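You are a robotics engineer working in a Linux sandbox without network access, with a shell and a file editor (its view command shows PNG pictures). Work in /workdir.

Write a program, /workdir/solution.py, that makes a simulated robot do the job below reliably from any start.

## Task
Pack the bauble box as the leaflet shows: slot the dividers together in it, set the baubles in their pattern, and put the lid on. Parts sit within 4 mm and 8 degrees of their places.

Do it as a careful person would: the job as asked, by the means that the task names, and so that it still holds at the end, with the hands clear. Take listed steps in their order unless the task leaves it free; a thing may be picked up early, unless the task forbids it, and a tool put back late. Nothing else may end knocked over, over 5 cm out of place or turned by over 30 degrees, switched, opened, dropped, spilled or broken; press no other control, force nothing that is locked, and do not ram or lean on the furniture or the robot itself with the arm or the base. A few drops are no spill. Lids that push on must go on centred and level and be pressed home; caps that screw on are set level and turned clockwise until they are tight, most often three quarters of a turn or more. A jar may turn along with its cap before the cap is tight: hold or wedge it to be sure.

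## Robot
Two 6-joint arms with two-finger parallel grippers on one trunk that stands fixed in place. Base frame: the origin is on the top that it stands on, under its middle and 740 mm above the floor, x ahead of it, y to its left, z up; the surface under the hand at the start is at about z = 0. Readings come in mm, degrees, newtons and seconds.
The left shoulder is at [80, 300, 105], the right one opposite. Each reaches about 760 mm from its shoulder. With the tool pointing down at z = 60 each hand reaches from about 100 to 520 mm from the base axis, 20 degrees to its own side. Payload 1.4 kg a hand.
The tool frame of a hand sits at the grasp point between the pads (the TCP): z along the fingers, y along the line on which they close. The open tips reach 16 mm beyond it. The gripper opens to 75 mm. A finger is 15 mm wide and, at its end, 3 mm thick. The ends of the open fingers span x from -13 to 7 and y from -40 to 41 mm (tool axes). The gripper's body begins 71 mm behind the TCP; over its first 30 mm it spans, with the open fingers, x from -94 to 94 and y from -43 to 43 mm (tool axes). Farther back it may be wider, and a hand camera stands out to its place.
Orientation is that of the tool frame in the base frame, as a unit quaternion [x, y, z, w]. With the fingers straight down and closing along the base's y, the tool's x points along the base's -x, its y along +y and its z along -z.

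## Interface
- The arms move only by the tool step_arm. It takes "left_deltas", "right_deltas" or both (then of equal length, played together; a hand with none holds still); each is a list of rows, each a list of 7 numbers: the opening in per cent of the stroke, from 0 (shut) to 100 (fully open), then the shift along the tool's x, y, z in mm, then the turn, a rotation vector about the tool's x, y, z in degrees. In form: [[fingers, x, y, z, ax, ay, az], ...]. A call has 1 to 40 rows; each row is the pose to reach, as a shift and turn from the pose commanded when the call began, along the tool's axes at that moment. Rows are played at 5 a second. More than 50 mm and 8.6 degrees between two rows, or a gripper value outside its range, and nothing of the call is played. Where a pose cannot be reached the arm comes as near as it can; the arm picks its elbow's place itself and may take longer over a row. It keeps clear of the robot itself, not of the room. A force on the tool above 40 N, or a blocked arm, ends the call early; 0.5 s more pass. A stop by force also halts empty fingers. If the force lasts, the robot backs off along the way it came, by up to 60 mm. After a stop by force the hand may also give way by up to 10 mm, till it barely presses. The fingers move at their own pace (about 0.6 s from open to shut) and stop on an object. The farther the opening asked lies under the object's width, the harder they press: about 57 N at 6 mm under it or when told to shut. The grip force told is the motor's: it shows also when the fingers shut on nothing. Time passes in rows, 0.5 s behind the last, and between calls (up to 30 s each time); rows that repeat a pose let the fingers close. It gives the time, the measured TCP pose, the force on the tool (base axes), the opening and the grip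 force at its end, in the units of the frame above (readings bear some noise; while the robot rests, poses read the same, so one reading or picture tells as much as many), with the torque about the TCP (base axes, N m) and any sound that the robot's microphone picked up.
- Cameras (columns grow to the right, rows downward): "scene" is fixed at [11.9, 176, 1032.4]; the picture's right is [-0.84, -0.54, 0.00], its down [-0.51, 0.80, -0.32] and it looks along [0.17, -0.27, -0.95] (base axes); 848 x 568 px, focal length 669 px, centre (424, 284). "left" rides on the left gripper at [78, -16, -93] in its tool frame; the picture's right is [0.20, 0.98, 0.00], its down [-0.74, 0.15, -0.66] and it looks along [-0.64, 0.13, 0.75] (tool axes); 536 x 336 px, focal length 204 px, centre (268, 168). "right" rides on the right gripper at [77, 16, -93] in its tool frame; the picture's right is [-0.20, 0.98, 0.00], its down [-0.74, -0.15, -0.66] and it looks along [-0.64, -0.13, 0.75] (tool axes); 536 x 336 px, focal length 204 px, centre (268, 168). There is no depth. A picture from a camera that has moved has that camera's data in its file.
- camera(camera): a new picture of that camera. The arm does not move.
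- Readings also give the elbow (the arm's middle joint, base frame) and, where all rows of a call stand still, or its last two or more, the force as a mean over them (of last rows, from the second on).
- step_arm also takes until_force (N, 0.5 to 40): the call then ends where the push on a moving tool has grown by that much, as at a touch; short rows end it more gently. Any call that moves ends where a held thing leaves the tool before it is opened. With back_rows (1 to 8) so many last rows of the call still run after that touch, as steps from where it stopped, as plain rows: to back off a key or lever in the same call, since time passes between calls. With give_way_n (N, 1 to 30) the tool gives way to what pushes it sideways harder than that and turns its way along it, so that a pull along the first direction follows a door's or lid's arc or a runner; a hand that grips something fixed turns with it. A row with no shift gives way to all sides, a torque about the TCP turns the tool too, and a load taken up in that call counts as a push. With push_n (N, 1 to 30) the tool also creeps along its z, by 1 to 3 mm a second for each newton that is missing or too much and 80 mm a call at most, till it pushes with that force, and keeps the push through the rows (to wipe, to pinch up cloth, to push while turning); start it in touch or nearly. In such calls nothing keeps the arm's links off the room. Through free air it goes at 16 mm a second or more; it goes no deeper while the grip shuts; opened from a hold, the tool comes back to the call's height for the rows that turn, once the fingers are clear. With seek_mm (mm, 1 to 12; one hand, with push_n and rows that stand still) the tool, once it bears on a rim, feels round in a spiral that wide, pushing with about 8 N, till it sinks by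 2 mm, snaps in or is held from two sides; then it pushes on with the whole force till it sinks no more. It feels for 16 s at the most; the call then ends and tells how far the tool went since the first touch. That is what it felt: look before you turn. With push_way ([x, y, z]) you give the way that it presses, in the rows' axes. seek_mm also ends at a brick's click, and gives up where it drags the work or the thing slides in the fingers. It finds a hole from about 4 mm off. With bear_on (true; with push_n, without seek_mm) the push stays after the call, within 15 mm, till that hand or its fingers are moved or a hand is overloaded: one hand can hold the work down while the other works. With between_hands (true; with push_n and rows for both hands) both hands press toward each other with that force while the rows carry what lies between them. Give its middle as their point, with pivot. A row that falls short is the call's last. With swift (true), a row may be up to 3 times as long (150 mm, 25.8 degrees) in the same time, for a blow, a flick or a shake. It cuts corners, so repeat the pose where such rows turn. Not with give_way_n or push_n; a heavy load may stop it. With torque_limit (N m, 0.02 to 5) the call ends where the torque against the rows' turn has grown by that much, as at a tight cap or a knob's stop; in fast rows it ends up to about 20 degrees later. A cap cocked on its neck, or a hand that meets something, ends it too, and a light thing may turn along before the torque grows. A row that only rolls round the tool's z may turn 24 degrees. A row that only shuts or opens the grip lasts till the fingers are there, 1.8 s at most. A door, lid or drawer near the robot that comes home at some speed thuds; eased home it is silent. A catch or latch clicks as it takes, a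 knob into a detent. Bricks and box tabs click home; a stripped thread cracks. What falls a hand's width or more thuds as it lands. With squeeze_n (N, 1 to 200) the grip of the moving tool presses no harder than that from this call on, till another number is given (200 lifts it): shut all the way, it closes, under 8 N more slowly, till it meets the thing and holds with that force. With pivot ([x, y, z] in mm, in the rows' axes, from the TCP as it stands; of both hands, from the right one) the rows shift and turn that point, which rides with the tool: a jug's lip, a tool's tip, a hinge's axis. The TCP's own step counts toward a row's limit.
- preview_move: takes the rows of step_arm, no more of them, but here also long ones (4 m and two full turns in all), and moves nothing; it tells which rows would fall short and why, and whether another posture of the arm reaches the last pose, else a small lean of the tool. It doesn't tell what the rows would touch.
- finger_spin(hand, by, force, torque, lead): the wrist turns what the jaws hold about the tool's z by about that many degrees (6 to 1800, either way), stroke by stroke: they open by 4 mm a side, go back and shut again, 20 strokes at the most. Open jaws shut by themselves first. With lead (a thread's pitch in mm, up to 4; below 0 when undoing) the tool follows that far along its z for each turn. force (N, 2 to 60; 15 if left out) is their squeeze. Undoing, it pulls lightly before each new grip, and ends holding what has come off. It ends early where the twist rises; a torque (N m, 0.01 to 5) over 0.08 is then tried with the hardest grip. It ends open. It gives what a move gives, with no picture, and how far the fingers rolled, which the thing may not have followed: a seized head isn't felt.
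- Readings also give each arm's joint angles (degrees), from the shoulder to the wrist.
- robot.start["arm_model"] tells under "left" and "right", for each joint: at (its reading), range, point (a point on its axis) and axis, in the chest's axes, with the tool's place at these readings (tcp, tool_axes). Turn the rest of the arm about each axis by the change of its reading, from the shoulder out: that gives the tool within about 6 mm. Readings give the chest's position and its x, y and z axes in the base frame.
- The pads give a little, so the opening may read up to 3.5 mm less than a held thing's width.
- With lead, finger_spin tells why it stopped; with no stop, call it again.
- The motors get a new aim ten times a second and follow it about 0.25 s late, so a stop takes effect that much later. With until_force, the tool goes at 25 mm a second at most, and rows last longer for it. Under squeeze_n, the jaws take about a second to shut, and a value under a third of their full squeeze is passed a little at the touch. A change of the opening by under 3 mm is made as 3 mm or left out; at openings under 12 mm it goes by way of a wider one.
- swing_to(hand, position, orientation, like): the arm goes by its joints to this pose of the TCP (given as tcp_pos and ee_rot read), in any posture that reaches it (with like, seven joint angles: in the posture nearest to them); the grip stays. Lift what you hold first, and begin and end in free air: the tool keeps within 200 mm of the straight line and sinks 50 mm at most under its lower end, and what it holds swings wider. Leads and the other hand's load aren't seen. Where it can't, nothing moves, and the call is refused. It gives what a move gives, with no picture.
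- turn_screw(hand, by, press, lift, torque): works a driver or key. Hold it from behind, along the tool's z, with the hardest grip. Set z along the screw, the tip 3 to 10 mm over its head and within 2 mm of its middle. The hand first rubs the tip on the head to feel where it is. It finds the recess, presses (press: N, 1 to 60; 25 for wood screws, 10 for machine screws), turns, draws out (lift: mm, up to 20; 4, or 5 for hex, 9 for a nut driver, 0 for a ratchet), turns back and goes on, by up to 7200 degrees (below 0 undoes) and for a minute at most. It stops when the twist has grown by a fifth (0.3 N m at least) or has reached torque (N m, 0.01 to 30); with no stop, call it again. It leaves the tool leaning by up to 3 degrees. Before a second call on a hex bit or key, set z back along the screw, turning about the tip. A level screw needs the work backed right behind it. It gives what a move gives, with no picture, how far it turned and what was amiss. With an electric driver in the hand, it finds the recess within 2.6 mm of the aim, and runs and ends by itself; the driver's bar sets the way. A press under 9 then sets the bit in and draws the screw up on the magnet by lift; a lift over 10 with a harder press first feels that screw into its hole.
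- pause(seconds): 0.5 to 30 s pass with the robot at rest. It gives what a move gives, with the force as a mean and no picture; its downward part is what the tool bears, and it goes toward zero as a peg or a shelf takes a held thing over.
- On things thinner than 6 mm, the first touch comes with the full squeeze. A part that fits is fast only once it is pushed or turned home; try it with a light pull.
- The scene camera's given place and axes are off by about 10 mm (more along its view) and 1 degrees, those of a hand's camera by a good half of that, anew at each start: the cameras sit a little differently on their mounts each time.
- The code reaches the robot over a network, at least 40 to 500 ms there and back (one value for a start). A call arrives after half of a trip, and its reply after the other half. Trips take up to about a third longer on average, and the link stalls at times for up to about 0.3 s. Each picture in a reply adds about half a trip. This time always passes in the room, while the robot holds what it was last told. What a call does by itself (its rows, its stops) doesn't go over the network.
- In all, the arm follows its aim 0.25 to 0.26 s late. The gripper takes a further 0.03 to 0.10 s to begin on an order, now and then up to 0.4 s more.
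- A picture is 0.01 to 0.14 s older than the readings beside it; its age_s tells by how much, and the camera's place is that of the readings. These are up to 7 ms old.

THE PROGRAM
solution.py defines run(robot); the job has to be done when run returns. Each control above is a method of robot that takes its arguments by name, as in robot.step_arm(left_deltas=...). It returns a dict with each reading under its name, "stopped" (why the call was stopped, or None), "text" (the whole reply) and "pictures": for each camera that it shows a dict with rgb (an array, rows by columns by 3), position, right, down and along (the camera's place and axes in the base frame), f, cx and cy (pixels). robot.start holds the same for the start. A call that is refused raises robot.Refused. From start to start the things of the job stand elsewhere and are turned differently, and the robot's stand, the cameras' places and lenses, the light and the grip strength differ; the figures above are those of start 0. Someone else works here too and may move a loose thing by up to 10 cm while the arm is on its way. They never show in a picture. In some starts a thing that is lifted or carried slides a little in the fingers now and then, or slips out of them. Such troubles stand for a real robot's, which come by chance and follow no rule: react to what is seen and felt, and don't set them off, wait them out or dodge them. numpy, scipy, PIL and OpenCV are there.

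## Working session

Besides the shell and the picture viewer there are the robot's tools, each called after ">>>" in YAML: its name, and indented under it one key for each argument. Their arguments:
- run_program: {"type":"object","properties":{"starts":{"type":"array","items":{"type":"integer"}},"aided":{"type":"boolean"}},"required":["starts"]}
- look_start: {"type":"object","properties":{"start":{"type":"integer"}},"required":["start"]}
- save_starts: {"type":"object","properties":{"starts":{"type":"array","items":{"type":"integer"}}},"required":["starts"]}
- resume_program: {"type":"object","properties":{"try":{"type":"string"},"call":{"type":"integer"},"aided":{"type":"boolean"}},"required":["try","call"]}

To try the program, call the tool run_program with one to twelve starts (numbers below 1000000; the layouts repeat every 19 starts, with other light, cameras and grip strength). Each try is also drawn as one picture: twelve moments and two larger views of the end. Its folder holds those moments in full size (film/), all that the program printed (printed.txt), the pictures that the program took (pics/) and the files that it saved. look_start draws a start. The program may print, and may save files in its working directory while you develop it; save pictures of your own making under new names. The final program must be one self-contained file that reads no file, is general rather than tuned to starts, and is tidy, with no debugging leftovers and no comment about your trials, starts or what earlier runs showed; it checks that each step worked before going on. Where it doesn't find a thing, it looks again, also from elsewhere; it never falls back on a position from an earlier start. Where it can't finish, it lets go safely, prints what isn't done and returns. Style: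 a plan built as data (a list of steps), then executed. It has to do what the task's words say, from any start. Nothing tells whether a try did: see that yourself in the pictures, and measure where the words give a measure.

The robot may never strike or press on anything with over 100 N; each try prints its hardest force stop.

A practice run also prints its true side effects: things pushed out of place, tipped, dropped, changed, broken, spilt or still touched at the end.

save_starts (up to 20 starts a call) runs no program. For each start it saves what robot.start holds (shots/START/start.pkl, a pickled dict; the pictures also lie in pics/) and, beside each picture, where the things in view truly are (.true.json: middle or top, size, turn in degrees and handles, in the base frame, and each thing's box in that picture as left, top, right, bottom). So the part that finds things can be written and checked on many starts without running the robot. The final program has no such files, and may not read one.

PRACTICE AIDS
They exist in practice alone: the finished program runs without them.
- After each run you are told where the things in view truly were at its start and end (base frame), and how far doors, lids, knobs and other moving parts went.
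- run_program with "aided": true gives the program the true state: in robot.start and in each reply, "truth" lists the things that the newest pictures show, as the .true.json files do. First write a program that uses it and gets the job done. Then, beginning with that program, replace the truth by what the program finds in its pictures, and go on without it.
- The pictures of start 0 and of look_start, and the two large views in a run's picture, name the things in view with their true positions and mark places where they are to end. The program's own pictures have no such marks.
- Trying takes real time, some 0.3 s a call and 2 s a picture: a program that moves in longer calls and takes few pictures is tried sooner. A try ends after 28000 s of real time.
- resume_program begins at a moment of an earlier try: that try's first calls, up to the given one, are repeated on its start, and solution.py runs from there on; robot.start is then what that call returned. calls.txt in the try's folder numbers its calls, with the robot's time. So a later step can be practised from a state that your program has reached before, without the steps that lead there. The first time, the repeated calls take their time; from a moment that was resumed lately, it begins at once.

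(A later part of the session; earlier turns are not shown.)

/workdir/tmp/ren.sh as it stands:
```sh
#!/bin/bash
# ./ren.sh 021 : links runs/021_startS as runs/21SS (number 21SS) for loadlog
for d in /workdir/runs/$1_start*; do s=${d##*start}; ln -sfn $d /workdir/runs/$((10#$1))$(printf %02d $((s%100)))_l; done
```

>>> run_program:
  starts: [19,20,27,29,31,32,33,34,35,36,37,25]
  aided: true

```text
start 19: the program ran to its end; ended at 624 s after 377 calls; force stops 0; side effects: none; picture: runs/022_start19/film.png
truly, at the start (base frame, mm): bauble box middle [242.0, -104.0, 27.0], turned 54.0 degrees; red divider middle [421.0, 176.0, 26.0], turned -87.0 degrees; red divider middle [469.0, 178.0, 26.0], turned -87.0 degrees; green divider middle [419.0, -330.0, 26.0], turned -91.0 degrees; green divider middle [467.0, -331.0, 26.0], turned -91.0 degrees; silver bauble middle [171.0, -332.0, 21.0], turned 88.0 degrees; gold bauble middle [131.0, -252.0, 21.0], turned -92.0 degrees; gold bauble middle [182.0, -399.0, 21.0], turned -113.0 degrees; gold bauble middle [360.0, -393.0, 33.0], turned -91.0 degrees; gold bauble middle [301.0, -264.0, 33.0], turned -91.0 degrees; red bauble middle [299.0, -328.0, 33.0], turned -91.0 degrees; red bauble middle [363.0, -265.0, 33.0], turned -91.0 degrees; red bauble middle [298.0, -392.0, 33.0], turned -91.0 degrees; red bauble middle [361.0, -329.0, 33.0], turned -91.0 degrees; window lid middle [267.0, 188.0, 37.0], turned -67.0 degrees; parts board middle [347.0, -329.0, 8.0], turned -91.0 degrees
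truly, at the end (base frame, mm): bauble box middle [242.0, -104.0, 27.0], turned 54.0 degrees; red divider middle [261.0, -117.0, 24.0], turned -126.0 degrees; red divider middle [224.0, -90.0, 24.0], turned -126.0 degrees; green divider middle [229.0, -122.0, 24.0], turned -36.0 degrees; green divider middle [257.0, -85.0, 24.0], turned -36.0 degrees; silver bauble middle [241.0, -105.0, 25.0], turned 173.0 degrees; gold bauble middle [205.0, -76.0, 25.0], turned 10.0 degrees; gold bauble middle [214.0, -141.0, 25.0], turned -9.0 degrees; gold bauble middle [280.0, -132.0, 25.0], turned -38.0 degrees; gold bauble middle [270.0, -66.0, 25.0], turned -57.0 degrees; red bauble middle [177.0, -114.0, 25.0], turned -30.0 degrees; red bauble middle [233.0, -39.0, 25.0], turned -45.0 degrees; red bauble middle [307.0, -94.0, 25.0], turned -38.0 degrees; red bauble middle [253.0, -169.0, 25.0], turned -57.0 degrees; window lid middle [242.0, -104.0, 58.0], turned -127.0 degrees; parts board middle [347.0, -329.0, 8.0], turned -91.0 degrees
The box is packed.
end t 623.5 pics 95

start 20: the program ran to its end; ended at 725 s after 386 calls; force stops 0; side effects: none; picture: runs/022_start20/film.png
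truly, at the start (base frame, mm): bauble box middle [302.0, 149.0, 27.0], turned -137.0 degrees; red divider middle [402.0, 393.0, 26.0], turned -90.0 degrees; red divider middle [450.0, 392.0, 26.0], turned -90.0 degrees; green divider middle [417.0, -105.0, 26.0], turned -92.0 degrees; green divider middle [465.0, -107.0, 26.0], turned -92.0 degrees; silver bauble middle [233.0, -162.0, 33.0], turned -92.0 degrees; gold bauble middle [169.0, -42.0, 21.0], turned -23.0 degrees; gold bauble middle [135.0, -190.0, 21.0], turned -173.0 degrees; gold bauble middle [357.0, -167.0, 33.0], turned -92.0 degrees; gold bauble middle [300.0, -36.0, 33.0], turned -92.0 degrees; red bauble middle [297.0, -100.0, 33.0], turned -92.0 degrees; red bauble middle [362.0, -39.0, 33.0], turned -92.0 degrees; red bauble middle [295.0, -164.0, 33.0], turned -92.0 degrees; red bauble middle [359.0, -103.0, 33.0], turned -92.0 degrees; window lid middle [272.0, 457.0, 37.0], turned -36.0 degrees; parts board middle [330.0, 393.0, 8.0], turned -90.0 degrees
truly, at the end (base frame, mm): bauble box middle [302.0, 147.0, 27.0], turned -138.0 degrees; red divider middle [317.0, 129.0, 24.0], turned -138.0 degrees; red divider middle [286.0, 163.0, 24.0], turned -138.0 degrees; green divider middle [285.0, 131.0, 24.0], turned -48.0 degrees; green divider middle [318.0, 161.0, 24.0], turned -48.0 degrees; silver bauble middle [300.0, 148.0, 25.0], turned -50.0 degrees; gold bauble middle [268.0, 181.0, 25.0], turned 9.0 degrees; gold bauble middle [333.0, 111.0, 25.0], turned -128.0 degrees; gold bauble middle [267.0, 116.0, 25.0], turned -50.0 degrees; gold bauble middle [335.0, 178.0, 25.0], turned -70.0 degrees; red bauble middle [304.0, 212.0, 25.0], turned -51.0 degrees; red bauble middle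 [299.0, 81.0, 25.0], turned -80.0 degrees; red bauble middle [373.0, 144.0, 25.0], turned -64.0 degrees; red bauble middle [235.0, 149.0, 25.0], turned -61.0 degrees; window lid middle [272.0, 457.0, 37.0], turned -36.0 degrees; parts board middle [330.0, 393.0, 8.0], turned -90.0 degrees
green divider in the second notches: the fingers don't get down to the green divider
red bauble in the fourth corner: the red bauble in the fourth corner doesn't sit right
red bauble in the fourth corner: no hand can take the red bauble to its place
red bauble in the fourth corner: no hand can take the red bauble to its place
red bauble in the fourth corner: no hand can take the red bauble to its place
red bauble in the fourth corner: no hand can take the red bauble to its place
red bauble in the fourth corner: no hand can take the red bauble to its place
red bauble in the fourth corner: no hand can take the red bauble to its place
red bauble in the fourth corner: no hand can take the red bauble to its place
Not done: red bauble in the fourth corner; pink lid on the box
end t 725.0 pics 92

start 27: the program ran to its end; ended at 694 s after 390 calls; force stops 0; side effects: none; picture: runs/022_start27/film.png
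truly, at the start (base frame, mm): bauble box middle [350.0, 145.0, 27.0], turned -93.0 degrees; red divider middle [407.0, 364.0, 26.0], turned -93.0 degrees; red divider middle [455.0, 361.0, 26.0], turned -93.0 degrees; green divider middle [412.0, -120.0, 26.0], turned -90.0 degrees; green divider middle [460.0, -120.0, 26.0], turned -90.0 degrees; silver bauble middle [164.0, -152.0, 21.0], turned -4.0 degrees; gold bauble middle [135.0, -7.0, 21.0], turned -165.0 degrees; gold bauble middle [166.0, -81.0, 21.0], turned -167.0 degrees; gold bauble middle [354.0, -184.0, 33.0], turned -90.0 degrees; gold bauble middle [292.0, -56.0, 33.0], turned -90.0 degrees; red bauble middle [292.0, -120.0, 33.0], turned -90.0 degrees; red bauble middle [354.0, -56.0, 33.0], turned -90.0 degrees; red bauble middle [292.0, -184.0, 33.0], turned -90.0 degrees; red bauble middle [354.0, -120.0, 33.0], turned -90.0 degrees; window lid middle [267.0, 396.0, 37.0], turned -150.0 degrees; parts board middle [335.0, 368.0, 8.0], turned -93.0 degrees
truly, at the end (base frame, mm): bauble box middle [348.0, 146.0, 27.0], turned -93.0 degrees; red divider middle [371.0, 145.0, 24.0], turned 87.0 degrees; red divider middle [325.0, 147.0, 24.0], turned 87.0 degrees; green divider middle [347.0, 122.0, 24.0], turned -3.0 degrees; green divider middle [350.0, 168.0, 24.0], turned -3.0 degrees; silver bauble middle [349.0, 146.0, 25.0], turned 54.0 degrees; gold bauble middle [301.0, 146.0, 25.0], turned -126.0 degrees; gold bauble middle [347.0, 98.0, 25.0], turned -127.0 degrees; gold bauble middle [394.0, 144.0, 25.0], turned -52.0 degrees; gold bauble middle [350.0, 192.0, 25.0], turned -53.0 degrees; red bauble middle [299.0, 101.0, 25.0], turned -74.0 degrees; red bauble middle [301.0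, 195.0, 25.0], turned -63.0 degrees; red bauble middle [397.0, 190.0, 25.0], turned -54.0 degrees; red bauble middle [392.0, 95.0, 25.0], turned -75.0 degrees; window lid middle [348.0, 146.0, 58.0], turned 178.0 degrees; parts board middle [335.0, 368.0, 8.0], turned -93.0 degrees
The box is packed.
end t 693.6 pics 93

start 29: the program ran to its end; ended at 997 s after 505 calls; force stops 0; side effects: none; picture: runs/022_start29/film.png
truly, at the start (base frame, mm): bauble box middle [291.0, 159.0, 27.0], turned 156.0 degrees; red divider middle [363.0, 397.0, 26.0], turned -84.0 degrees; red divider middle [411.0, 402.0, 26.0], turned -84.0 degrees; green divider middle [362.0, -120.0, 26.0], turned -90.0 degrees; green divider middle [410.0, -120.0, 26.0], turned -90.0 degrees; silver bauble middle [116.0, -158.0, 21.0], turned 53.0 degrees; gold bauble middle [180.0, -56.0, 33.0], turned -90.0 degrees; gold bauble middle [113.0, -43.0, 21.0], turned 131.0 degrees; gold bauble middle [304.0, -184.0, 33.0], turned -90.0 degrees; gold bauble middle [242.0, -56.0, 33.0], turned -90.0 degrees; red bauble middle [403.0, -276.0, 17.0], turned -142.0 degrees; red bauble middle [354.0, 29.0, 18.0], turned -90.0 degrees; red bauble middle [242.0, -184.0, 33.0], turned -90.0 degrees; red bauble middle [304.0, -120.0, 33.0], turned -90.0 degrees; window lid middle [240.0, 384.0, 37.0], turned -84.0 degrees; parts board middle [291.0, 389.0, 8.0], turned -84.0 degrees
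truly, at the end (base frame, mm): bauble box middle [289.0, 155.0, 27.0], turned 157.0 degrees; red divider middle [298.0, 176.0, 24.0], turned 157.0 degrees; red divider middle [280.0, 134.0, 24.0], turned 157.0 degrees; green divider middle [310.0, 146.0, 24.0], turned -113.0 degrees; green divider middle [268.0, 164.0, 24.0], turned -114.0 degrees; silver bauble middle [289.0, 155.0, 25.0], turned 101.0 degrees; gold bauble middle [270.0, 111.0, 25.0], turned -63.0 degrees; gold bauble middle [331.0, 137.0, 25.0], turned 178.0 degrees; gold bauble middle [308.0, 197.0, 25.0], turned -44.0 degrees; gold bauble middle [246.0, 174.0, 25.0], turned -65.0 degrees; red bauble middle [266.0, 217.0, 25.0], turned -63.0 degrees; red bauble middle [225.0, 132.0, 25.0], turned -89.0 degrees; red bauble middle [349.0, 180.0, 25.0], turned -43.0 degrees; red bauble middle [315.0, 95.0, 25.0], turned -74.0 degrees; window lid middle [289.0, 155.0, 58.0], turned -114.0 degrees; parts board middle [291.0, 389.0, 8.0], turned -84.0 degrees
it found no way there; nothing moved
The box is packed.
end t 997.1 pics 121

start 31: the program ran to its end; ended at 1174 s after 748 calls; force stops 0; side effects: none; picture: runs/022_start31/film.png
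truly, at the start (base frame, mm): bauble box middle [272.0, 119.0, 27.0], turned -51.0 degrees; red divider middle [411.0, 365.0, 26.0], turned -90.0 degrees; red divider middle [459.0, 365.0, 26.0], turned -90.0 degrees; green divider middle [412.0, -120.0, 26.0], turned -90.0 degrees; green divider middle [460.0, -120.0, 26.0], turned -90.0 degrees; silver bauble middle [136.0, -201.0, 17.0], turned 107.0 degrees; gold bauble middle [152.0, -32.0, 21.0], turned 128.0 degrees; gold bauble middle [145.0, -114.0, 21.0], turned 112.0 degrees; gold bauble middle [470.0, -273.0, 18.0], turned 125.0 degrees; gold bauble middle [292.0, -56.0, 33.0], turned -90.0 degrees; red bauble middle [292.0, -120.0, 33.0], turned -90.0 degrees; red bauble middle [354.0, -56.0, 33.0], turned -90.0 degrees; red bauble middle [354.0, -120.0, 33.0], turned -90.0 degrees; window lid middle [274.0, 456.0, 37.0], turned 8.0 degrees; parts board middle [339.0, 365.0, 8.0], turned -90.0 degrees; parts board middle [340.0, -120.0, 8.0], turned -90.0 degrees
truly, at the end (base frame, mm): bauble box middle [271.0, 119.0, 27.0], turned -52.0 degrees; red divider middle [290.0, 132.0, 24.0], turned 128.0 degrees; red divider middle [253.0, 105.0, 24.0], turned 128.0 degrees; green divider middle [286.0, 101.0, 24.0], turned -145.0 degrees; green divider middle [257.0, 137.0, 24.0], turned -143.0 degrees; silver bauble middle [272.0, 120.0, 25.0], turned -54.0 degrees; gold bauble middle [243.0, 156.0, 25.0], turned -135.0 degrees; gold bauble middle [300.0, 83.0, 25.0], turned 108.0 degrees; gold bauble middle [306.0, 149.0, 25.0], turned -93.0 degrees; gold bauble middle [235.0, 91.0, 25.0], turned -62.0 degrees; red bauble middle [263.0, 52.0, 25.0], turned -73.0 degrees; red bauble middle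 [206.0, 126.0, 25.0], turned -63.0 degrees; red bauble middle [279.0, 185.0, 25.0], turned -53.0 degrees; red bauble middle [337.0, 111.0, 25.0], turned -63.0 degrees; window lid middle [271.0, 119.0, 58.0], turned -52.0 degrees; parts board middle [339.0, 365.0, 8.0], turned -90.0 degrees
silver bauble in the middle: the fingers don't get down to the silver bauble
silver bauble in the middle: the fingers don't get down to the silver bauble
silver bauble in the middle: the fingers don't get down to the silver bauble
silver bauble in the middle: the fingers don't get down to the silver bauble
gold bauble at the first side: the fingers don't get down to the gold bauble
gold bauble at the first side: the fingers missed the gold bauble
gold bauble at the first side: the fingers don't get down to the gold bauble
gold bauble at the first side: the fingers missed the gold bauble
gold bauble at the first side: the fingers don't get down to the gold bauble
gold bauble at the second side: the fingers don't get down to the gold bauble
gold bauble at the third side: the fingers missed the gold bauble
gold bauble at the fourth side: the fingers missed the gold bauble
gold bauble at the fourth side: the gold bauble at the fourth side doesn't sit right
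gold bauble at the fourth side: the gold bauble at the fourth side doesn't sit right
gold bauble at the fourth side: the fingers missed the gold bauble
The box is packed.
end t 1173.9 pics 158

start 32: the program ran to its end; ended at 561 s after 389 calls; force stops 0; side effects: none; picture: runs/022_start32/film.png
truly, at the start (base frame, mm): bauble box middle [341.0, 234.0, 27.0], turned 111.0 degrees; red divider middle [429.0, 470.0, 26.0], turned -87.0 degrees; red divider middle [477.0, 473.0, 26.0], turned -87.0 degrees; green divider middle [421.0, -59.0, 26.0], turned -89.0 degrees; green divider middle [469.0, -58.0, 26.0], turned -89.0 degrees; silver bauble middle [172.0, -94.0, 21.0], turned -64.0 degrees; gold bauble middle [162.0, -29.0, 21.0], turned -62.0 degrees; gold bauble middle [239.0, -61.0, 33.0], turned -89.0 degrees; gold bauble middle [363.0, -123.0, 33.0], turned -89.0 degrees; gold bauble middle [300.0, 4.0, 33.0], turned -89.0 degrees; red bauble middle [301.0, -60.0, 33.0], turned -89.0 degrees; red bauble middle [362.0, 5.0, 33.0], turned -89.0 degrees; red bauble middle [301.0, -124.0, 33.0], turned -89.0 degrees; red bauble middle [363.0, -59.0, 33.0], turned -89.0 degrees; window lid middle [269.0, 558.0, 33.0], turned -75.0 degrees; parts board middle [357.0, 466.0, 8.0], turned -87.0 degrees
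truly, at the end (base frame, mm): bauble box middle [340.0, 234.0, 27.0], turned 111.0 degrees; red divider middle [361.0, 242.0, 24.0], turned 111.0 degrees; red divider middle [319.0, 226.0, 24.0], turned 111.0 degrees; green divider middle [348.0, 213.0, 24.0], turned 21.0 degrees; green divider middle [332.0, 255.0, 24.0], turned 21.0 degrees; silver bauble middle [340.0, 235.0, 25.0], turned -6.0 degrees; gold bauble middle [298.0, 218.0, 25.0], turned 5.0 degrees; gold bauble middle [357.0, 190.0, 25.0], turned -49.0 degrees; gold bauble middle [383.0, 251.0, 25.0], turned -49.0 degrees; gold bauble middle [321.0, 279.0, 25.0], turned -39.0 degrees; red bauble middle [312.0, 174.0, 25.0], turned -63.0 degrees; red bauble middle [279.0, 262.0, 25.0], turned -44.0 degrees; red bauble middle [365.0, 295.0, 25.0], turned -29.0 degrees; red bauble middle [399.0, 206.0, 25.0], turned -59.0 degrees; window lid middle [341.0, 234.0, 58.0], turned -159.0 degrees; parts board middle [357.0, 466.0, 8.0], turned -87.0 degrees
The box is packed.
end t 560.9 pics 94

start 33: the program ran to its end; ended at 6 s after 12 calls; force stops 0; side effects: none; picture: runs/022_start33/film.png
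truly, at the start (base frame, mm): bauble box middle [326.0, 212.0, 27.0], turned 29.0 degrees; red divider middle [426.0, 465.0, 26.0], turned -92.0 degrees; red divider middle [474.0, 463.0, 26.0], turned -92.0 degrees; green divider middle [416.0, -51.0, 26.0], turned -89.0 degrees; green divider middle [464.0, -51.0, 26.0], turned -89.0 degrees; silver bauble middle [234.0, -118.0, 33.0], turned -89.0 degrees; gold bauble middle [166.0, -8.0, 21.0], turned -114.0 degrees; gold bauble middle [146.0, -119.0, 21.0], turned -124.0 degrees; gold bauble middle [358.0, -116.0, 33.0], turned -89.0 degrees; gold bauble middle [295.0, 11.0, 33.0], turned -89.0 degrees; red bauble middle [296.0, -53.0, 33.0], turned -89.0 degrees; red bauble middle [357.0, 12.0, 33.0], turned -89.0 degrees; red bauble middle [296.0, -117.0, 33.0], turned -89.0 degrees; red bauble middle [358.0, -52.0, 33.0], turned -89.0 degrees; window lid middle [285.0, 560.0, 34.0], turned 161.0 degrees; parts board middle [354.0, 468.0, 8.0], turned -92.0 degrees
truly, at the end (base frame, mm): bauble box middle [326.0, 212.0, 27.0], turned 29.0 degrees; red divider middle [426.0, 465.0, 26.0], turned -92.0 degrees; red divider middle [474.0, 463.0, 26.0], turned -92.0 degrees; green divider middle [416.0, -51.0, 26.0], turned -89.0 degrees; green divider middle [464.0, -51.0, 26.0], turned -89.0 degrees; silver bauble middle [234.0, -118.0, 33.0], turned -89.0 degrees; gold bauble middle [166.0, -8.0, 21.0], turned -114.0 degrees; gold bauble middle [146.0, -119.0, 21.0], turned -124.0 degrees; gold bauble middle [358.0, -116.0, 33.0], turned -89.0 degrees; gold bauble middle [295.0, 11.0, 33.0], turned -89.0 degrees; red bauble middle [296.0, -53.0, 33.0], turned -89.0 degrees; red bauble middle [357.0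, 12.0, 33.0], turned -89.0 degrees; red bauble middle [296.0, -117.0, 33.0], turned -89.0 degrees; red bauble middle [358.0, -52.0, 33.0], turned -89.0 degrees; window lid middle [285.0, 560.0, 34.0], turned 161.0 degrees; parts board middle [354.0, 468.0, 8.0], turned -92.0 degrees
100.13333333333333 is not a number from 0 to 100
100.13333333333333 is not a number from 0 to 100
100.13333333333333 is not a number from 0 to 100
100.13333333333333 is not a number from 0 to 100
100.13333333333333 is not a number from 0 to 100
100.13333333333333 is not a number from 0 to 100
Not done: red divider in the first guides; red divider in the second guides; green divider in the first notches; green divider in the second notches; silver bauble in the middle; gold bauble at the first side; gold bauble at the second side; gold bauble at the third side; gold bauble at the fourth side; red bauble in the first corner; red bauble in the second corner; red bauble in the third corner; red bauble in the fourth corner; pink lid on the box
end t 5.2 pics 0

start 34: the program ran to its end; ended at 791 s after 495 calls; force stops 0; side effects: none; picture: runs/022_start34/film.png
truly, at the start (base frame, mm): bauble box middle [369.0, 133.0, 27.0], turned -171.0 degrees; red divider middle [405.0, 382.0, 26.0], turned -76.0 degrees; red divider middle [452.0, 394.0, 26.0], turned -76.0 degrees; green divider middle [422.0, -117.0, 26.0], turned -92.0 degrees; green divider middle [470.0, -119.0, 26.0], turned -92.0 degrees; silver bauble middle [148.0, -163.0, 21.0], turned -68.0 degrees; gold bauble middle [243.0, -45.0, 33.0], turned -92.0 degrees; gold bauble middle [187.0, -31.0, 21.0], turned -132.0 degrees; gold bauble middle [362.0, -178.0, 33.0], turned -92.0 degrees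; gold bauble middle [305.0, -48.0, 33.0], turned -92.0 degrees; red bauble middle [329.0, -269.0, 17.0], turned 57.0 degrees; red bauble middle [399.0, -274.0, 17.0], turned -20.0 degrees; window lid middle [265.0, 344.0, 37.0], turned 33.0 degrees; parts board middle [335.0, 366.0, 8.0], turned -76.0 degrees; parts board middle [350.0, -114.0, 8.0], turned -92.0 degrees; box leaflet middle [613.0, 144.0, 133.0], turned -90.0 degrees
truly, at the end (base frame, mm): bauble box middle [370.0, 134.0, 27.0], turned -171.0 degrees; red divider middle [374.0, 111.0, 24.0], turned 9.0 degrees; red divider middle [366.0, 157.0, 24.0], turned 9.0 degrees; green divider middle [347.0, 131.0, 24.0], turned -81.0 degrees; green divider middle [393.0, 138.0, 24.0], turned -81.0 degrees; silver bauble middle [369.0, 134.0, 25.0], turned -20.0 degrees; gold bauble middle [324.0, 127.0, 25.0], turned -54.0 degrees; gold bauble middle [362.0, 181.0, 25.0], turned -80.0 degrees; gold bauble middle [378.0, 86.0, 25.0], turned -83.0 degrees; gold bauble middle [415.0, 141.0, 25.0], turned -64.0 degrees; red bauble middle [316.0, 173.0, 25.0], turned -34.0 degrees; red bauble middle [411.0, 186.0, 25.0], turned -64.0 degrees; red bauble middle [330.0, 80.0, 25.0], turned 126.0 degrees; red bauble middle [423.0, 94.0, 25.0], turned -160.0 degrees; window lid middle [371.0, 133.0, 58.0], turned 9.0 degrees; parts board middle [335.0, 366.0, 8.0], turned -76.0 degrees
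The box is packed.
end t 790.9 pics 115

start 35: the program ran to its end; ended at 577 s after 387 calls; force stops 0; side effects: none; picture: runs/022_start35/film.png
truly, at the start (base frame, mm): bauble box middle [270.0, 130.0, 27.0], turned 58.0 degrees; red divider middle [374.0, 398.0, 26.0], turned -92.0 degrees; red divider middle [421.0, 396.0, 26.0], turned -92.0 degrees; green divider middle [376.0, -93.0, 26.0], turned -88.0 degrees; green divider middle [424.0, -92.0, 26.0], turned -88.0 degrees; silver bauble middle [116.0, -161.0, 21.0], turned -128.0 degrees; gold bauble middle [192.0, -35.0, 33.0], turned -88.0 degrees; gold bauble middle [97.0, 3.0, 21.0], turned 30.0 degrees; gold bauble middle [254.0, -33.0, 33.0], turned -88.0 degrees; red bauble middle [256.0, -97.0, 33.0], turned -88.0 degrees; red bauble middle [316.0, -31.0, 33.0], turned -88.0 degrees; red bauble middle [258.0, -161.0, 33.0], turned -88.0 degrees; red bauble middle [318.0, -95.0, 33.0], turned -88.0 degrees; window lid middle [218.0, 404.0, 37.0], turned -167.0 degrees; parts board middle [302.0, 400.0, 8.0], turned -92.0 degrees; box leaflet middle [566.0, 179.0, 133.0], turned -90.0 degrees
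truly, at the end (base frame, mm): bauble box middle [268.0, 127.0, 27.0], turned 58.0 degrees; red divider middle [287.0, 115.0, 24.0], turned -122.0 degrees; red divider middle [248.0, 140.0, 24.0], turned -122.0 degrees; green divider middle [255.0, 108.0, 24.0], turned 148.0 degrees; green divider middle [281.0, 147.0, 24.0], turned -32.0 degrees; silver bauble middle [266.0, 128.0, 25.0], turned -90.0 degrees; gold bauble middle [227.0, 153.0, 25.0], turned -59.0 degrees; gold bauble middle [242.0, 87.0, 25.0], turned 146.0 degrees; gold bauble middle [308.0, 104.0, 25.0], turned -61.0 degrees; gold bauble middle [292.0, 167.0, 25.0], turned -61.0 degrees; red bauble middle [203.0, 114.0, 25.0], turned -62.0 degrees; red bauble middle [251.0, 192.0, 25.0], turned -63.0 degrees; red bauble middle [332.0, 142.0, 25.0], turned -61.0 degrees; red bauble middle [282.0, 63.0, 25.0], turned -71.0 degrees; window lid middle [268.0, 128.0, 58.0], turned 148.0 degrees; parts board middle [302.0, 400.0, 8.0], turned -92.0 degrees
The box is packed.
end t 576.8 pics 92

start 36: the program ran to its end; ended at 896 s after 482 calls; force stops 0; side effects: baubles gold0 is still touched; picture: runs/022_start36/film.png
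truly, at the start (base frame, mm): bauble box middle [271.0, 139.0, 27.0], turned -17.0 degrees; red divider middle [426.0, 385.0, 26.0], turned -87.0 degrees; red divider middle [473.0, 387.0, 26.0], turned -87.0 degrees; green divider middle [412.0, -120.0, 26.0], turned -90.0 degrees; green divider middle [460.0, -120.0, 26.0], turned -90.0 degrees; silver bauble middle [173.0, -160.0, 21.0], turned -8.0 degrees; gold bauble middle [146.0, -232.0, 21.0], turned 61.0 degrees; gold bauble middle [153.0, -26.0, 21.0], turned -169.0 degrees; gold bauble middle [468.0, 34.0, 17.0], turned -154.0 degrees; gold bauble middle [292.0, -56.0, 33.0], turned -90.0 degrees; red bauble middle [325.0, 32.0, 17.0], turned -180.0 degrees; red bauble middle [354.0, -56.0, 33.0], turned -90.0 degrees; red bauble middle [379.0, -276.0, 17.0], turned -40.0 degrees; red bauble middle [354.0, -120.0, 33.0], turned -90.0 degrees; window lid middle [285.0, 461.0, 36.0], turned -131.0 degrees; parts board middle [354.0, 381.0, 8.0], turned -87.0 degrees
truly, at the end (base frame, mm): bauble box middle [271.0, 136.0, 27.0], turned -17.0 degrees; red divider middle [278.0, 159.0, 24.0], turned 163.0 degrees; red divider middle [265.0, 115.0, 24.0], turned -17.0 degrees; green divider middle [294.0, 130.0, 24.0], turned -107.0 degrees; green divider middle [249.0, 143.0, 24.0], turned -107.0 degrees; silver bauble middle [271.0, 137.0, 25.0], turned 24.0 degrees; gold bauble middle [238.0, -464.0, 198.0], turned -17.0 degrees; gold bauble middle [227.0, 149.0, 25.0], turned -134.0 degrees; gold bauble middle [315.0, 123.0, 25.0], turned 138.0 degrees; gold bauble middle [257.0, 92.0, 25.0], turned -87.0 degrees; red bauble middle [325.0, 31.0, 17.0], turned -180.0 degrees; red bauble middle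 [356.0, -56.0, 33.0], turned -90.0 degrees; red bauble middle [379.0, -276.0, 17.0], turned -40.0 degrees; red bauble middle [355.0, -120.0, 33.0], turned -90.0 degrees; window lid middle [285.0, 461.0, 36.0], turned -131.0 degrees; parts board middle [354.0, 381.0, 8.0], turned -87.0 degrees
gold bauble at the fourth side: the fingers missed the gold bauble
gold bauble at the fourth side: the fingers missed the gold bauble
gold bauble at the fourth side: no gold bauble is to be found
gold bauble at the fourth side: no gold bauble is to be found
gold bauble at the fourth side: no gold bauble is to be found
gold bauble at the fourth side: no gold bauble is to be found
gold bauble at the fourth side: no gold bauble is to be found
gold bauble at the fourth side: no gold bauble is to be found
Not done: gold bauble at the fourth side; red bauble in the first corner; red bauble in the second corner; red bauble in the third corner; red bauble in the fourth corner; pink lid on the box
end t 896.4 pics 140

start 37: the program ran to its end; ended at 682 s after 476 calls; force stops 0; side effects: none; picture: runs/022_start37/film.png
truly, at the start (base frame, mm): bauble box middle [321.0, 178.0, 27.0], turned -162.0 degrees; red divider middle [366.0, 408.0, 26.0], turned -88.0 degrees; red divider middle [414.0, 410.0, 26.0], turned -88.0 degrees; green divider middle [362.0, -70.0, 26.0], turned -90.0 degrees; green divider middle [410.0, -70.0, 26.0], turned -90.0 degrees; silver bauble middle [180.0, -134.0, 33.0], turned -90.0 degrees; gold bauble middle [124.0, -29.0, 21.0], turned -19.0 degrees; gold bauble middle [97.0, -102.0, 21.0], turned -11.0 degrees; gold bauble middle [304.0, -134.0, 33.0], turned -90.0 degrees; gold bauble middle [239.0, -68.0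, 33.0], turned 141.0 degrees; red bauble middle [297.0, -228.0, 17.0], turned -54.0 degrees; red bauble middle [304.0, -6.0, 33.0], turned -90.0 degrees; red bauble middle [242.0, -134.0, 33.0], turned -90.0 degrees; red bauble middle [304.0, -70.0, 33.0], turned -90.0 degrees; window lid middle [253.0, 371.0, 37.0], turned -174.0 degrees; parts board middle [294.0, 406.0, 8.0], turned -88.0 degrees
truly, at the end (base frame, mm): bauble box middle [323.0, 175.0, 27.0], turned -163.0 degrees; red divider middle [329.0, 154.0, 24.0], turned -162.0 degrees; red divider middle [315.0, 197.0, 24.0], turned -163.0 degrees; green divider middle [301.0, 168.0, 24.0], turned -73.0 degrees; green divider middle [344.0, 182.0, 24.0], turned -72.0 degrees; silver bauble middle [322.0, 175.0, 25.0], turned -43.0 degrees; gold bauble middle [307.0, 220.0, 25.0], turned 48.0 degrees; gold bauble middle [336.0, 130.0, 25.0], turned 50.0 degrees; gold bauble middle [277.0, 162.0, 25.0], turned -64.0 degrees; gold bauble middle [368.0, 190.0, 25.0], turned 79.0 degrees; red bauble middle [380.0, 145.0, 25.0], turned -131.0 degrees; red bauble middle [352.0, 234.0, 25.0], turned -57.0 degrees; red bauble middle [291.0, 117.0, 25.0], turned -73.0 degrees; red bauble middle [264.0, 206.0, 25.0], turned -43.0 degrees; window lid middle [323.0, 175.0, 58.0], turned 107.0 degrees; parts board middle [294.0, 406.0, 8.0], turned -88.0 degrees
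The box is packed.
end t 682.3 pics 108

start 25: the program ran to its end; ended at 721 s after 455 calls; force stops 0; side effects: none; picture: runs/022_start25/film.png
truly, at the start (base frame, mm): bauble box middle [308.0, 183.0, 27.0], turned 79.0 degrees; red divider middle [423.0, 467.0, 26.0], turned -86.0 degrees; red divider middle [470.0, 470.0, 26.0], turned -86.0 degrees; green divider middle [412.0, -20.0, 26.0], turned -90.0 degrees; green divider middle [460.0, -20.0, 26.0], turned -90.0 degrees; silver bauble middle [142.0, -9.0, 21.0], turned -45.0 degrees; gold bauble middle [147.0, -98.0, 21.0], turned -6.0 degrees; gold bauble middle [153.0, 56.0, 21.0], turned -10.0 degrees; gold bauble middle [302.0, -172.0, 17.0], turned -180.0 degrees; gold bauble middle [292.0, 44.0, 33.0], turned -90.0 degrees; red bauble middle [292.0, -20.0, 33.0], turned -90.0 degrees; red bauble middle [354.0, 44.0, 33.0], turned -90.0 degrees; red bauble middle [292.0, -84.0, 33.0], turned -90.0 degrees; red bauble middle [354.0, -20.0, 33.0], turned -90.0 degrees; window lid middle [309.0, 369.0, 37.0], turned -83.0 degrees; parts board middle [351.0, 461.0, 8.0], turned -86.0 degrees
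truly, at the end (base frame, mm): bauble box middle [305.0, 183.0, 27.0], turned 79.0 degrees; red divider middle [327.0, 178.0, 24.0], turned -101.0 degrees; red divider middle [282.0, 187.0, 24.0], turned -101.0 degrees; green divider middle [301.0, 160.0, 24.0], turned -11.0 degrees; green divider middle [309.0, 206.0, 24.0], turned -12.0 degrees; silver bauble middle [306.0, 182.0, 25.0], turned 6.0 degrees; gold bauble middle [297.0, 136.0, 25.0], turned 45.0 degrees; gold bauble middle [260.0, 191.0, 25.0], turned 28.0 degrees; gold bauble middle [351.0, 174.0, 25.0], turned -107.0 degrees; gold bauble middle [314.0, 229.0, 25.0], turned -53.0 degrees; red bauble middle [250.0, 146.0, 25.0], turned -72.0 degrees; red bauble middle [267.0, 237.0, 25.0], turned -78.0 degrees; red bauble middle [360.0, 220.0, 25.0], turned -41.0 degrees; red bauble middle [341.0, 128.0, 25.0], turned -76.0 degrees; window lid middle [305.0, 182.0, 58.0], turned -101.0 degrees; parts board middle [351.0, 461.0, 8.0], turned -86.0 degrees
red bauble in the first corner: the left arm stopped: stopped in row 5 (left hand): the held thing left the tool; the commanded pose is now the measured one
The box is packed.
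end t 721.2 pics 114
```

```bash
cd /workdir; tmp/ren.sh 022; sed -n '/STEP gold bauble at the third/,$p' runs/022_start36/dev.txt | cut -c1-180 | head -50
```

```text
 434.0 #284 p67 STEP gold bauble at the third side None
 439.7 #286 p68     refit True [ 143.  -233.3   18.3] | est-true [-3.  -1.3  0.3] tilt 0/0 raw 2 ev 2.25 True 1.0 1.0 0.95
 439.7 #286 p68   inspect the gold bauble True [ 143.  -233.3   18.3] | est-true [-3.  -1.3  0.3] tilt 0/0
 445.2 #288 p69     refit True [ 143.4 -236.7   18.9] | est-true [-2.6 -4.7  0.9] tilt 0/0 raw 1 ev 4.00 True 0.82 0.98 0.97
 452.2 #294 p69      down [ 0.3 -3.1  1.2]
 453.4 #295 p69   pick EXC left the gold bauble cost 6 rel 30 open 0.0 [ 76.7  47.9  56.3  46.8  77.4 -19.8]
 453.4 #295 p69 STEP gold bauble at the fourth side EXC
 453.4 #295 p69 PRINT gold bauble at the fourth side: the fingers missed the gold bauble
 461.0 #298 p69   recover None
 463.0 #300 p70   inspect the gold bauble False [ 143.4 -236.7   18.9] | est-true [ 34.4 -38.7   4.9] tilt 0/119
 470.3 #303 p71     box not seen
 474.3 #305 p72     refit True [ 107.3 -200.6   18. ] | est-true [-3.7 -4.3  2.6] tilt 60/119 raw 60 ev 1.24 True 0.68 0.95 1.0
 477.2 #307 p73     refit True [ 108.8 -201.2   18.7] | est-true [-2.2 -4.9  3.2] tilt 60/119 raw 60 ev 0.95 True 1.0 0.92 0.93
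 480.8 #309 p74     refit True [ 107.2 -202.    18.9] | est-true [-3.3 -1.5  1.4] tilt 99/119 raw 99 ev 1.44 True 1.0 0.97 0.98
 480.8 #309 p74   inspect the gold bauble True [ 107.2 -202.    18.9] | est-true [-3.3 -1.5  1.4] tilt 99/119
 486.6 #311 p75     dimple [ 230.  -124.4   30. ] [ 231.  -119.4   30. ]
 494.1 #314 p76     refit True [ 109.4 -200.6   17.8] | est-true [-1.  -0.   0.5] tilt 97/119 raw 97 ev 2.42 True 1.0 0.95 1.0
 498.6 #317 p76      down [ 0.6  0.4 -0.9]
 500.7 #319 p76   pick EXC right the gold bauble cost 435 rel 100 open 40.2 [ 45.1 -16.3 143.9  57.8  87.5  25.4]
 500.7 #319 p76   relay EXC
 500.7 #319 p76 STEP gold bauble at the fourth side EXC
 500.7 #319 p76 PRINT gold bauble at the fourth side: the fingers missed the gold bauble
 506.3 #321 p76   recover None
 511.1 #323 p77   inspect the gold bauble False [ 109.4 -200.6   17.8] | est-true [-149.  -290.    -7.5] tilt 97/0
 519.1 #327 p79     box not seen
 524.0 #329 p80     box not seen
 529.2 #331 p81     box [273. 137.   0.] yaw 163.6 tilt 0.1 lanes 1.7 ([271.0, 136.0, 27.0], -17.0)
 535.7 #333 p82     box not seen
 547.8 #338 p84     box not seen
 554.4 #341 p85     box not seen
 565.1 #345 p86     box not seen
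 578.6 #350 p87     box not seen
 578.6 #350 p87 STEP gold bauble at the fourth side EXC
 578.6 #350 p87 PRINT gold bauble at the fourth side: no gold bauble is to be found
 586.0 #352 p87   recover None
 591.5 #354 p88     box not seen
 618.6 #364 p92     box not seen
 621.9 #366 p93     box not seen
 647.5 #374 p95     box not seen
 651.3 #376 p96     box not seen
 657.8 #378 p97     box not seen
 663.2 #380 p98 STEP gold bauble at the fourth side EXC
 663.2 #380 p98 PRINT gold bauble at the fourth side: no gold bauble is to be found
 669.2 #381 p98   recover None
 675.5 #385 p100     box not seen
 681.2 #387 p101     box not seen
 691.4 #391 p102     box not seen
 706.7 #401 p107 STEP gold bauble at the fourth side EXC
 706.7 #401 p107 PRINT gold bauble at the fourth side: no gold bauble is to be found
 711.6 #402 p107   recover None
```

```bash
cd /workdir && sed -n '/STEP gold bauble at the fourth/,/STEP red bauble in the first corner None/p' runs/022_start25/dev.txt | cut -c1-200 | head -50
```

```text
 437.6 #262 p65 STEP gold bauble at the fourth side None
 440.2 #264 p66     refit True [355.9  43.6  29.9] | est-true [ 0.9 -0.4 -0.1] tilt 0/0 raw 0 ev 3.65 True 1.0 1.0 0.98
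 440.2 #264 p66   inspect the red bauble True [355.9  43.6  29.9] | est-true [ 0.9 -0.4 -0.1] tilt 0/0
 444.9 #266 p67     refit True [356.3  44.   29.6] | est-true [ 1.3 -0.  -0.4] tilt 0/0 raw 0 ev 5.50 True 1.0 0.98 0.89
 448.7 #268 p67      down [ 0.5  0.5 -0.7]
 451.2 #271 p68     held open 7.8 [ 6.5  0.6 35. ] | est-true [ 1.4  0.5 -0.4] tilt 0/1 
 453.6 #272 p68   pick None left the red bauble cost 0 rel 20 open 7.8 [41.4 14.6 89.4 56.5 89.9  1.4]
 455.7 #273 p68    ! stopped in row 5 (left hand): the held thing left the tool; the commanded pose is now the measured one heard: thud stopped in row 5 (left hand): the held thing left the tool; the 
 455.7 #273 p68   over True [ 33.7 -11.1 101.6  58.1  89.5   0.1]
 455.7 #273 p68 STEP red bauble in the first corner EXC
 455.7 #273 p68 PRINT red bauble in the first corner: the left arm stopped: stopped in row 5 (left hand): the held thing left the tool; the commanded pose is now the measured one
 466.2 #280 p70   recover None
 469.0 #282 p71     refit True [357.3  71.2  33.9] | est-true [ 1.8 -0.4 -0.5] tilt 31/31 raw 31 ev 2.17 True 0.77 0.93 0.84
 469.0 #282 p71   inspect the red bauble True [357.3  71.2  33.9] | est-true [ 1.8 -0.4 -0.5] tilt 31/31
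 473.1 #284 p72     dimple [231.6  43.2  30. ] [232.6  44.2  30. ]
 480.8 #287 p73     refit True [357.   72.3  33.8] | est-true [ 1.5  0.7 -0.7] tilt 31/31 raw 31 ev 5.30 True 1.0 1.0 0.82
 485.5 #290 p73      down [ 0.6 -0.4 -0.3]
 487.9 #293 p74     held open 37.2 [-0.5  0.6  7.9] | est-true [ 2.3 -0.6 -0.3] tilt 31/31 
 490.4 #294 p74   pick None left the red bauble cost 28 rel 40 open 37.2 [ 49.4  20.2  90.7  70.   99.2 -90.5]
 492.6 #296 p75     held open 37.2 [-0.1  0.3  7.5] | est-true [ 1.8 -0.6  0.1] tilt 14/13 
 497.3 #299 p75      down [0.1 0.5 0.2]
 500.7 #301 p75   put_down None
 500.7 #301 p75   relay True
 502.6 #303 p76     refit True [235.5  45.2  30.2] | est-true [ 1.5 -0.  -1. ] tilt 20/19 raw 20 ev 3.20 True 1.0 1.0 0.85
 502.6 #303 p76   inspect the red bauble True [235.5  45.2  30.2] | est-true [ 1.5 -0.  -1. ] tilt 20/19
 507.9 #305 p77     dimple [355.6  43.6  30. ] [356.6  45.6  30. ]
 512.8 #307 p78     refit True [234.7  45.6  29.9] | est-true [ 0.7  0.3 -1.3] tilt 20/19 raw 20 ev 5.07 True 1.0 0.87 0.89
 519.4 #312 p78      down [-0.   0.1 -1.4]
 522.7 #316 p79     held open 36.0 [0.1 0.4 6.2] | est-true [ 0.9 -0.2 -0.3] tilt 20/19 
 525.2 #317 p79   pick None left the red bauble cost 4 rel 10 open 36.0 [47.9 22.  88.7 78.3 83.2 37.4]
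 527.5 #319 p80     held open 36.0 [0.6 0.5 5.8] | est-true [ 1.8  0.4 -0.6] tilt 2/3 
 532.2 #322 p80      down [-0.5 -0.4 -0.2]
 535.6 #324 p80   put_down None
 535.6 #324 p80   relay True
 539.0 #326 p81     refit True [357.1  45.2  29.9] | est-true [ 1.1  0.2 -0.1] tilt 0/1 raw 1 ev 3.51 True 1.0 1.0 0.97
 539.0 #326 p81   inspect the red bauble True [357.1  45.2  29.9] | est-true [ 1.1  0.2 -0.1] tilt 0/1
 543.5 #328 p82     refit True [357.2  45.   29.6] | est-true [ 1.2 -0.  -0.4] tilt 0/1 raw 1 ev 5.14 True 1.0 0.95 0.89
 547.4 #330 p82      down [0.6 0.1 0.1]
 550.1 #334 p83     held open 8.0 [ 7.3  0.7 35.3] | est-true [ 1.1 -0.1  0.5] tilt 0/1 
 552.6 #335 p83   pick None left the red bauble cost 0 rel 20 open 8.0 [41.2 15.2 88.6 57.3 89.9  1.3]
 555.4 #337 p84     held open 8.0 [ 7.4  0.8 35.6] | est-true [ 0.8 -0.6 -0.4] tilt 0/0 
 555.4 #337 p84   over True [ 16.1 -24.2 124.4  61.2  87.9  -4.3]
 560.4 #340 p84      down [ 0.2 -0.1  0.9]
 566.1 #344 p85   sits True (np.float64(2.3507536213962856), np.float64(3.5601047114281084)) SLOT| est-true [-0.2  1.1  0. ] tilt 0/0
 566.1 #344 p85 STEP red bauble in the first corner None
```

```bash
cd /workdir && sed -n '/STEP green divider in the second notches None/,/STEP gold bauble at the second side None/p' runs/022_start31/dev.txt | grep -vE "recover|STEP.*EXC|inspect|relay" | cut -c1-170 | head -90
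```

```text
 221.0 #132 p33 STEP green divider in the second notches None
 224.6 #134 p34     refit True [ 139.6 -202.5   18.1] | est-true [ 1.  -1.5 -0.5] tilt 123/119 raw 123 ev 0.15 True 1.0 0.73 0.82
 229.4 #136 p35     refit True [ 139.3 -202.1   18.1] | est-true [ 0.7 -1.2 -0.3] tilt 119/119 raw 119 ev 1.22 True 1.0 0.73 0.74
 232.9 #138 p36     refit True [ 138.4 -202.4   17.9] | est-true [-0.2 -1.5 -0.5] tilt 119/119 raw 119 ev 2.00 True 1.0 0.82 0.78
 238.1 #140 p37     dimple [ 356.6 -184.    30. ] [ 353.6 -184.    30. ]
 246.1 #143 p38     refit True [ 140.5 -201.7   18.5] | est-true [ 1.9 -0.7  0. ] tilt 119/119 raw 119 ev 3.10 True 1.0 0.73 0.75
 248.2 #144 p38    ! None left hand out of reach, approached as far as the arm can: row 6 (row 6: the arm would meet the other arm; short by 3.0 mm and 0.0 degrees) the l
 248.2 #144 p38       line come_down z 40 miss [ 2.6 -5.8 16.1] [ 1.1 -0.8 -1. ] F [ 1.5 -6.6  2.8]
 248.2 #144 p38      down [ 2.6 -5.8 30.1]
 248.2 #144 p38   pick EXC left the silver bauble cost 105 rel 90 open 49.5 [ 85.2  47.4  54.7  63.1 116.5  62.4]
 248.2 #144 p38 PRINT silver bauble in the middle: the fingers don't get down to the silver bauble
 260.8 #149 p39     refit True [ 139.2 -202.5   18.1] | est-true [ 0.6 -1.5 -0.3] tilt 117/119 raw 117 ev 4.17 True 1.0 0.7 0.75
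 265.9 #151 p40     dimple [ 232.6 -184.2   30. ] [ 229.6 -184.2   30. ]
 269.2 #153 p41     refit True [ 139.1 -201.5   18.1] | est-true [ 0.4 -0.6 -0.3] tilt 117/119 raw 117 ev 4.91 True 1.0 0.78 0.76
 276.8 #159 p41      down [-0.5 -0.3 -0.5]
 278.9 #162 p42     held open 36.7 [ 1.6 -0.1  9.5] | est-true [-1.4 -1.9 -1.1] tilt 117/119 
 281.3 #163 p42   pick None right the silver bauble cost 104 rel 107 open 36.7 [ 48.  -33.9 134.5  72.7  95.1  37.7]
 285.0 #165 p43     held open 36.7 [ 0.2 -0.1  8.6] | est-true [0.4 0.7 1. ] tilt 63/65 
 290.9 #170 p43      down [-0.8  0.2  1.5]
 293.7 #172 p43   put_down None
 296.6 #174 p44     refit True [ 228.3 -186.4   30.4] | est-true [-1.2 -0.8 -0.1] tilt 60/60 raw 60 ev 2.69 True 1.0 0.97 0.64
 300.6 #176 p45     dimple [232.5 -56.2  30. ] [231.5 -56.2  30. ]
 305.1 #178 p46     refit True [ 229.  -186.2   29.9] | est-true [-0.5 -0.7 -0.6] tilt 60/60 raw 60 ev 3.39 True 1.0 0.8 0.82
 308.6 #180 p46      down [-0.4 -0.2  0.3]
 311.1 #184 p47     held open 36.4 [-0.4  0.1  9.5] | est-true [ 0.5 -0.7 -0.6] tilt 60/60 
 313.4 #185 p47   pick None right the silver bauble cost 6 rel 34 open 36.4 [ 56.9   7.6 113.7  78.7 105.7 -40.9]
 316.7 #187 p48     held open 36.4 [ 0.1 -0.4  9.3] | est-true [ 0.8 -0.2  0. ] tilt 1/0 
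 320.1 #189 p48      down [ 0.4 -0.1  0.2]
 323.3 #191 p48   put_down None
 326.4 #193 p49     refit True [229.2 -57.3  29.8] | est-true [-0.8 -1.3 -0.2] tilt 0/0 raw 0 ev 2.32 True 1.0 0.8 0.81
 334.6 #196 p50     refit True [231.7 -57.1  30.3] | est-true [ 1.7 -1.1  0.3] tilt 0/0 raw 1 ev 3.88 True 1.0 0.9 0.7
 337.1 #197 p50       line come_down z 79 miss [ 1.  -0.  13.1] [ 0.  -0.5 -0.3] F [-0.3  0.1  2.4]
 337.1 #197 p50      down [ 1.  -0.  27.1]
 337.1 #197 p50   pick EXC left the silver bauble cost 0 rel 20 open 21.4 [63.5 17.6 92.3 50.1 90.7  3.7]
 337.1 #197 p50 PRINT silver bauble in the middle: the fingers don't get down to the silver bauble
 344.4 #200 p51     refit True [229.3 -57.1  29.9] | est-true [-0.7 -1.1 -0.1] tilt 0/0 raw 1 ev 6.35 True 1.0 0.88 0.83
 352.9 #203 p52     refit True [230.9 -56.8  30.2] | est-true [ 0.9 -0.8  0.2] tilt 0/0 raw 0 ev 7.59 True 1.0 0.92 0.58
 355.2 #204 p52       line come_down z 78 miss [-0.3 -0.1 11.7] [-0.3 -0.2  0. ] F [-0.5  0.4  1.2]
 355.2 #204 p52      down [-0.3 -0.1 25.7]
 355.2 #204 p52   pick EXC left the silver bauble cost 1 rel 15 open 21.4 [ 63.4  23.   84.7  59.   83.  -25.6]
 355.2 #204 p52 PRINT silver bauble in the middle: the fingers don't get down to the silver bauble
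 362.9 #207 p53     refit True [229.3 -56.9  30. ] | est-true [-0.7 -0.9 -0. ] tilt 0/0 raw 1 ev 10.14 True 1.0 0.82 0.82
 371.0 #210 p54     refit True [231.6 -56.8  30.1] | est-true [ 1.6 -0.8  0.1] tilt 0/0 raw 0 ev 11.79 True 1.0 0.7 0.63
 373.3 #211 p54       line come_down z 78 miss [-1.3  0.5  7.9] [ 0.1 -0.1 -0.2] F [ 0.  -1.6  0.8]
 377.5 #215 p54       line come_down z 64 miss [0.2 0.6 9.3] [-0.  -0.2 -0.1] F [0.  0.1 0.5]
 377.5 #215 p54      down [0.2 0.6 9.3]
 377.5 #215 p54   pick EXC left the silver bauble cost 1 rel 10 open 21.4 [62.8 28.  81.1 62.  93.4 22.6]
 377.5 #215 p54 PRINT silver bauble in the middle: the fingers don't get down to the silver bauble
 385.9 #219 p55     refit True [229.3 -57.3  30. ] | est-true [-0.7 -1.3 -0. ] tilt 0/0 raw 1 ev 14.34 True 1.0 0.77 0.79
 389.5 #221 p56     refit True [231.1 -56.8  30.2] | est-true [ 1.1 -0.8  0.2] tilt 0/0 raw 1 ev 16.30 True 1.0 0.9 0.61
 393.8 #224 p56      down [-0.4  0.8  0.1]
 396.8 #228 p57     held open 8.2 [ 8.2  0.1 35.4] | est-true [ 0.1 -0.4  0.4] tilt 0/1 
 399.1 #229 p57   pick None right the silver bauble cost 2 rel 20 open 8.2 [ 55.7  -3.9 110.1  55.1  90.9   5.4]
 401.5 #231 p58     held open 8.2 [ 7.8 -0.2 35. ] | est-true [ 1.1 -0.8  1. ] tilt 0/1 
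 401.5 #231 p58   over True [63.7 35.  59.6 65.5 90.4  4.8]
 409.6 #238 p58      down [-0.2  0.2  0.7]
 415.6 #242 p59   sits True (np.float64(4.161384726903924), np.float64(2.9531252722956602)) SLOT| est-true [-1. -1.  0.] tilt 0/0
 415.6 #242 p59 STEP silver bauble in the middle None
 418.2 #244 p60     refit True [152.3 -33.   17.7] | est-true [ 0.3 -1.  -0.3] tilt 0/0 raw 2 ev 2.39 True 1.0 1.0 0.96
 427.1 #247 p61     refit True [153.6 -33.   17.9] | est-true [ 1.6 -1.  -0.1] tilt 0/0 raw 3 ev 3.17 True 1.0 1.0 1.0
 429.6 #248 p61       line come_down z 66 miss [-1.   0.8  8. ] [ 0.  -0.1  0.1] F [-0.5  0.1  1.8]
 433.8 #252 p61       line come_down z 52 miss [-0.6  0.5  7.2] [0.  0.3 0. ] F [-0.4  0.3  1.6]
 435.4 #254 p61      down [-0.6  0.6  7.1]
 435.4 #254 p61   pick EXC left the gold bauble cost 0 rel 15 open 21.4 [ 73.5  12.9 105.1  47.8  90.3   3.5]
 435.4 #254 p61 PRINT gold bauble at the first side: the fingers don't get down to the gold bauble
 444.9 #258 p62     refit True [152.1 -33.3  17.9] | est-true [ 0.1 -1.3 -0.1] tilt 0/0 raw 2 ev 5.62 True 1.0 1.0 0.95
 454.0 #261 p63     refit True [152.9 -33.6  17.9] | est-true [ 0.9 -1.6 -0.1] tilt 0/0 raw 2 ev 7.51 True 1.0 1.0 0.99
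 456.5 #262 p63       line come_down z 66 miss [-0.   0.1  6.6] [ 0. -0.  0.] F [ 0.7 -0.7  2.7]
 460.6 #266 p63       line come_down z 52 miss [-0.6  0.5  6.1] [ 0. -0.  0.] F [-0.5  0.9  1.1]
 462.3 #268 p63      down [-0.7  1.   4.5]
 463.7 #269 p63   pick EXC left the gold bauble cost 1 rel 15 open 0.0 [ 73.3  13.3 104.3  50.5  82.8 -25.8]
 463.7 #269 p63 PRINT gold bauble at the first side: the fingers missed the gold bauble
 477.0 #276 p65     refit True [180.2 -43.4  18. ] | est-true [ 0.4 -1.1  0.9] tilt 50/84 raw 50 ev 1.50 True 1.0 0.93 1.0
 483.1 #278 p66     refit True [180.3 -42.5  17.9] | est-true [ 1.2 -0.3 -0.7] tilt 81/84 raw 81 ev 2.56 True 1.0 0.95 0.94
 486.4 #280 p67     dimple [232.5 -56.2  30. ] [231.5 -56.2  30. ]
 492.8 #283 p68     refit True [179.8 -43.1  18. ] | est-true [ 0.6 -1.  -0.5] tilt 81/84 raw 81 ev 3.37 True 0.68 0.9 0.99
 497.3 #286 p68       line come_down z 26 miss [3.  3.1 3.6] [-1.2 -0.6 -0.5] F [1.1 1.1 3.4]
 499.0 #288 p68      down [2.4 2.8 3.3]
 501.4 #292 p69     held open 35.8 [ 0.6 -0.3 13.9] | est-true [ 0.9 -1.5 -0.5] tilt 81/82 
 503.8 #293 p69   pick None right the gold bauble cost 22 rel 62 open 35.8 [ 46.2  11.6 105.1  71.4  70.7  64.7]
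 507.7 #295 p70     held open 35.8 [ 1.1 -0.4 13.8] | est-true [1.6 0.7 0.6] tilt 8/9 
 512.8 #299 p70      down [0.  0.6 1.4]
 516.2 #301 p70   put_down None
 520.1 #303 p71     refit True [229.6 -59.2  30.1] | est-true [ 1.6 -1.2  0.1] tilt 0/3 raw 3 ev 2.37 True 1.0 1.0 0.93
 531.4 #307 p72     refit True [230.5 -58.9  29.9] | est-true [ 2.5 -0.9 -0.1] tilt 0/3 raw 3 ev 4.06 True 1.0 1.0 0.94
 533.7 #308 p72       line come_down z 78 miss [-0.7 -0.   6.5] [ 0.2 -0.3  0.1] F [ 0.3 -0.2  1.3]
 537.8 #312 p72       line come_down z 64 miss [-0.6  0.6  6. ] [-0.  0.  0.] F [ 0.1 -0.6  1.7]
 539.4 #314 p72      down [-0.3  0.8  6. ]
 539.4 #314 p72   pick EXC left the gold bauble cost 0 rel 15 open 22.0 [63.8 23.5 88.6 53.5 90.6  3.9]
 539.4 #314 p72 PRINT gold bauble at the first side: the fingers don't get down to the gold bauble
```

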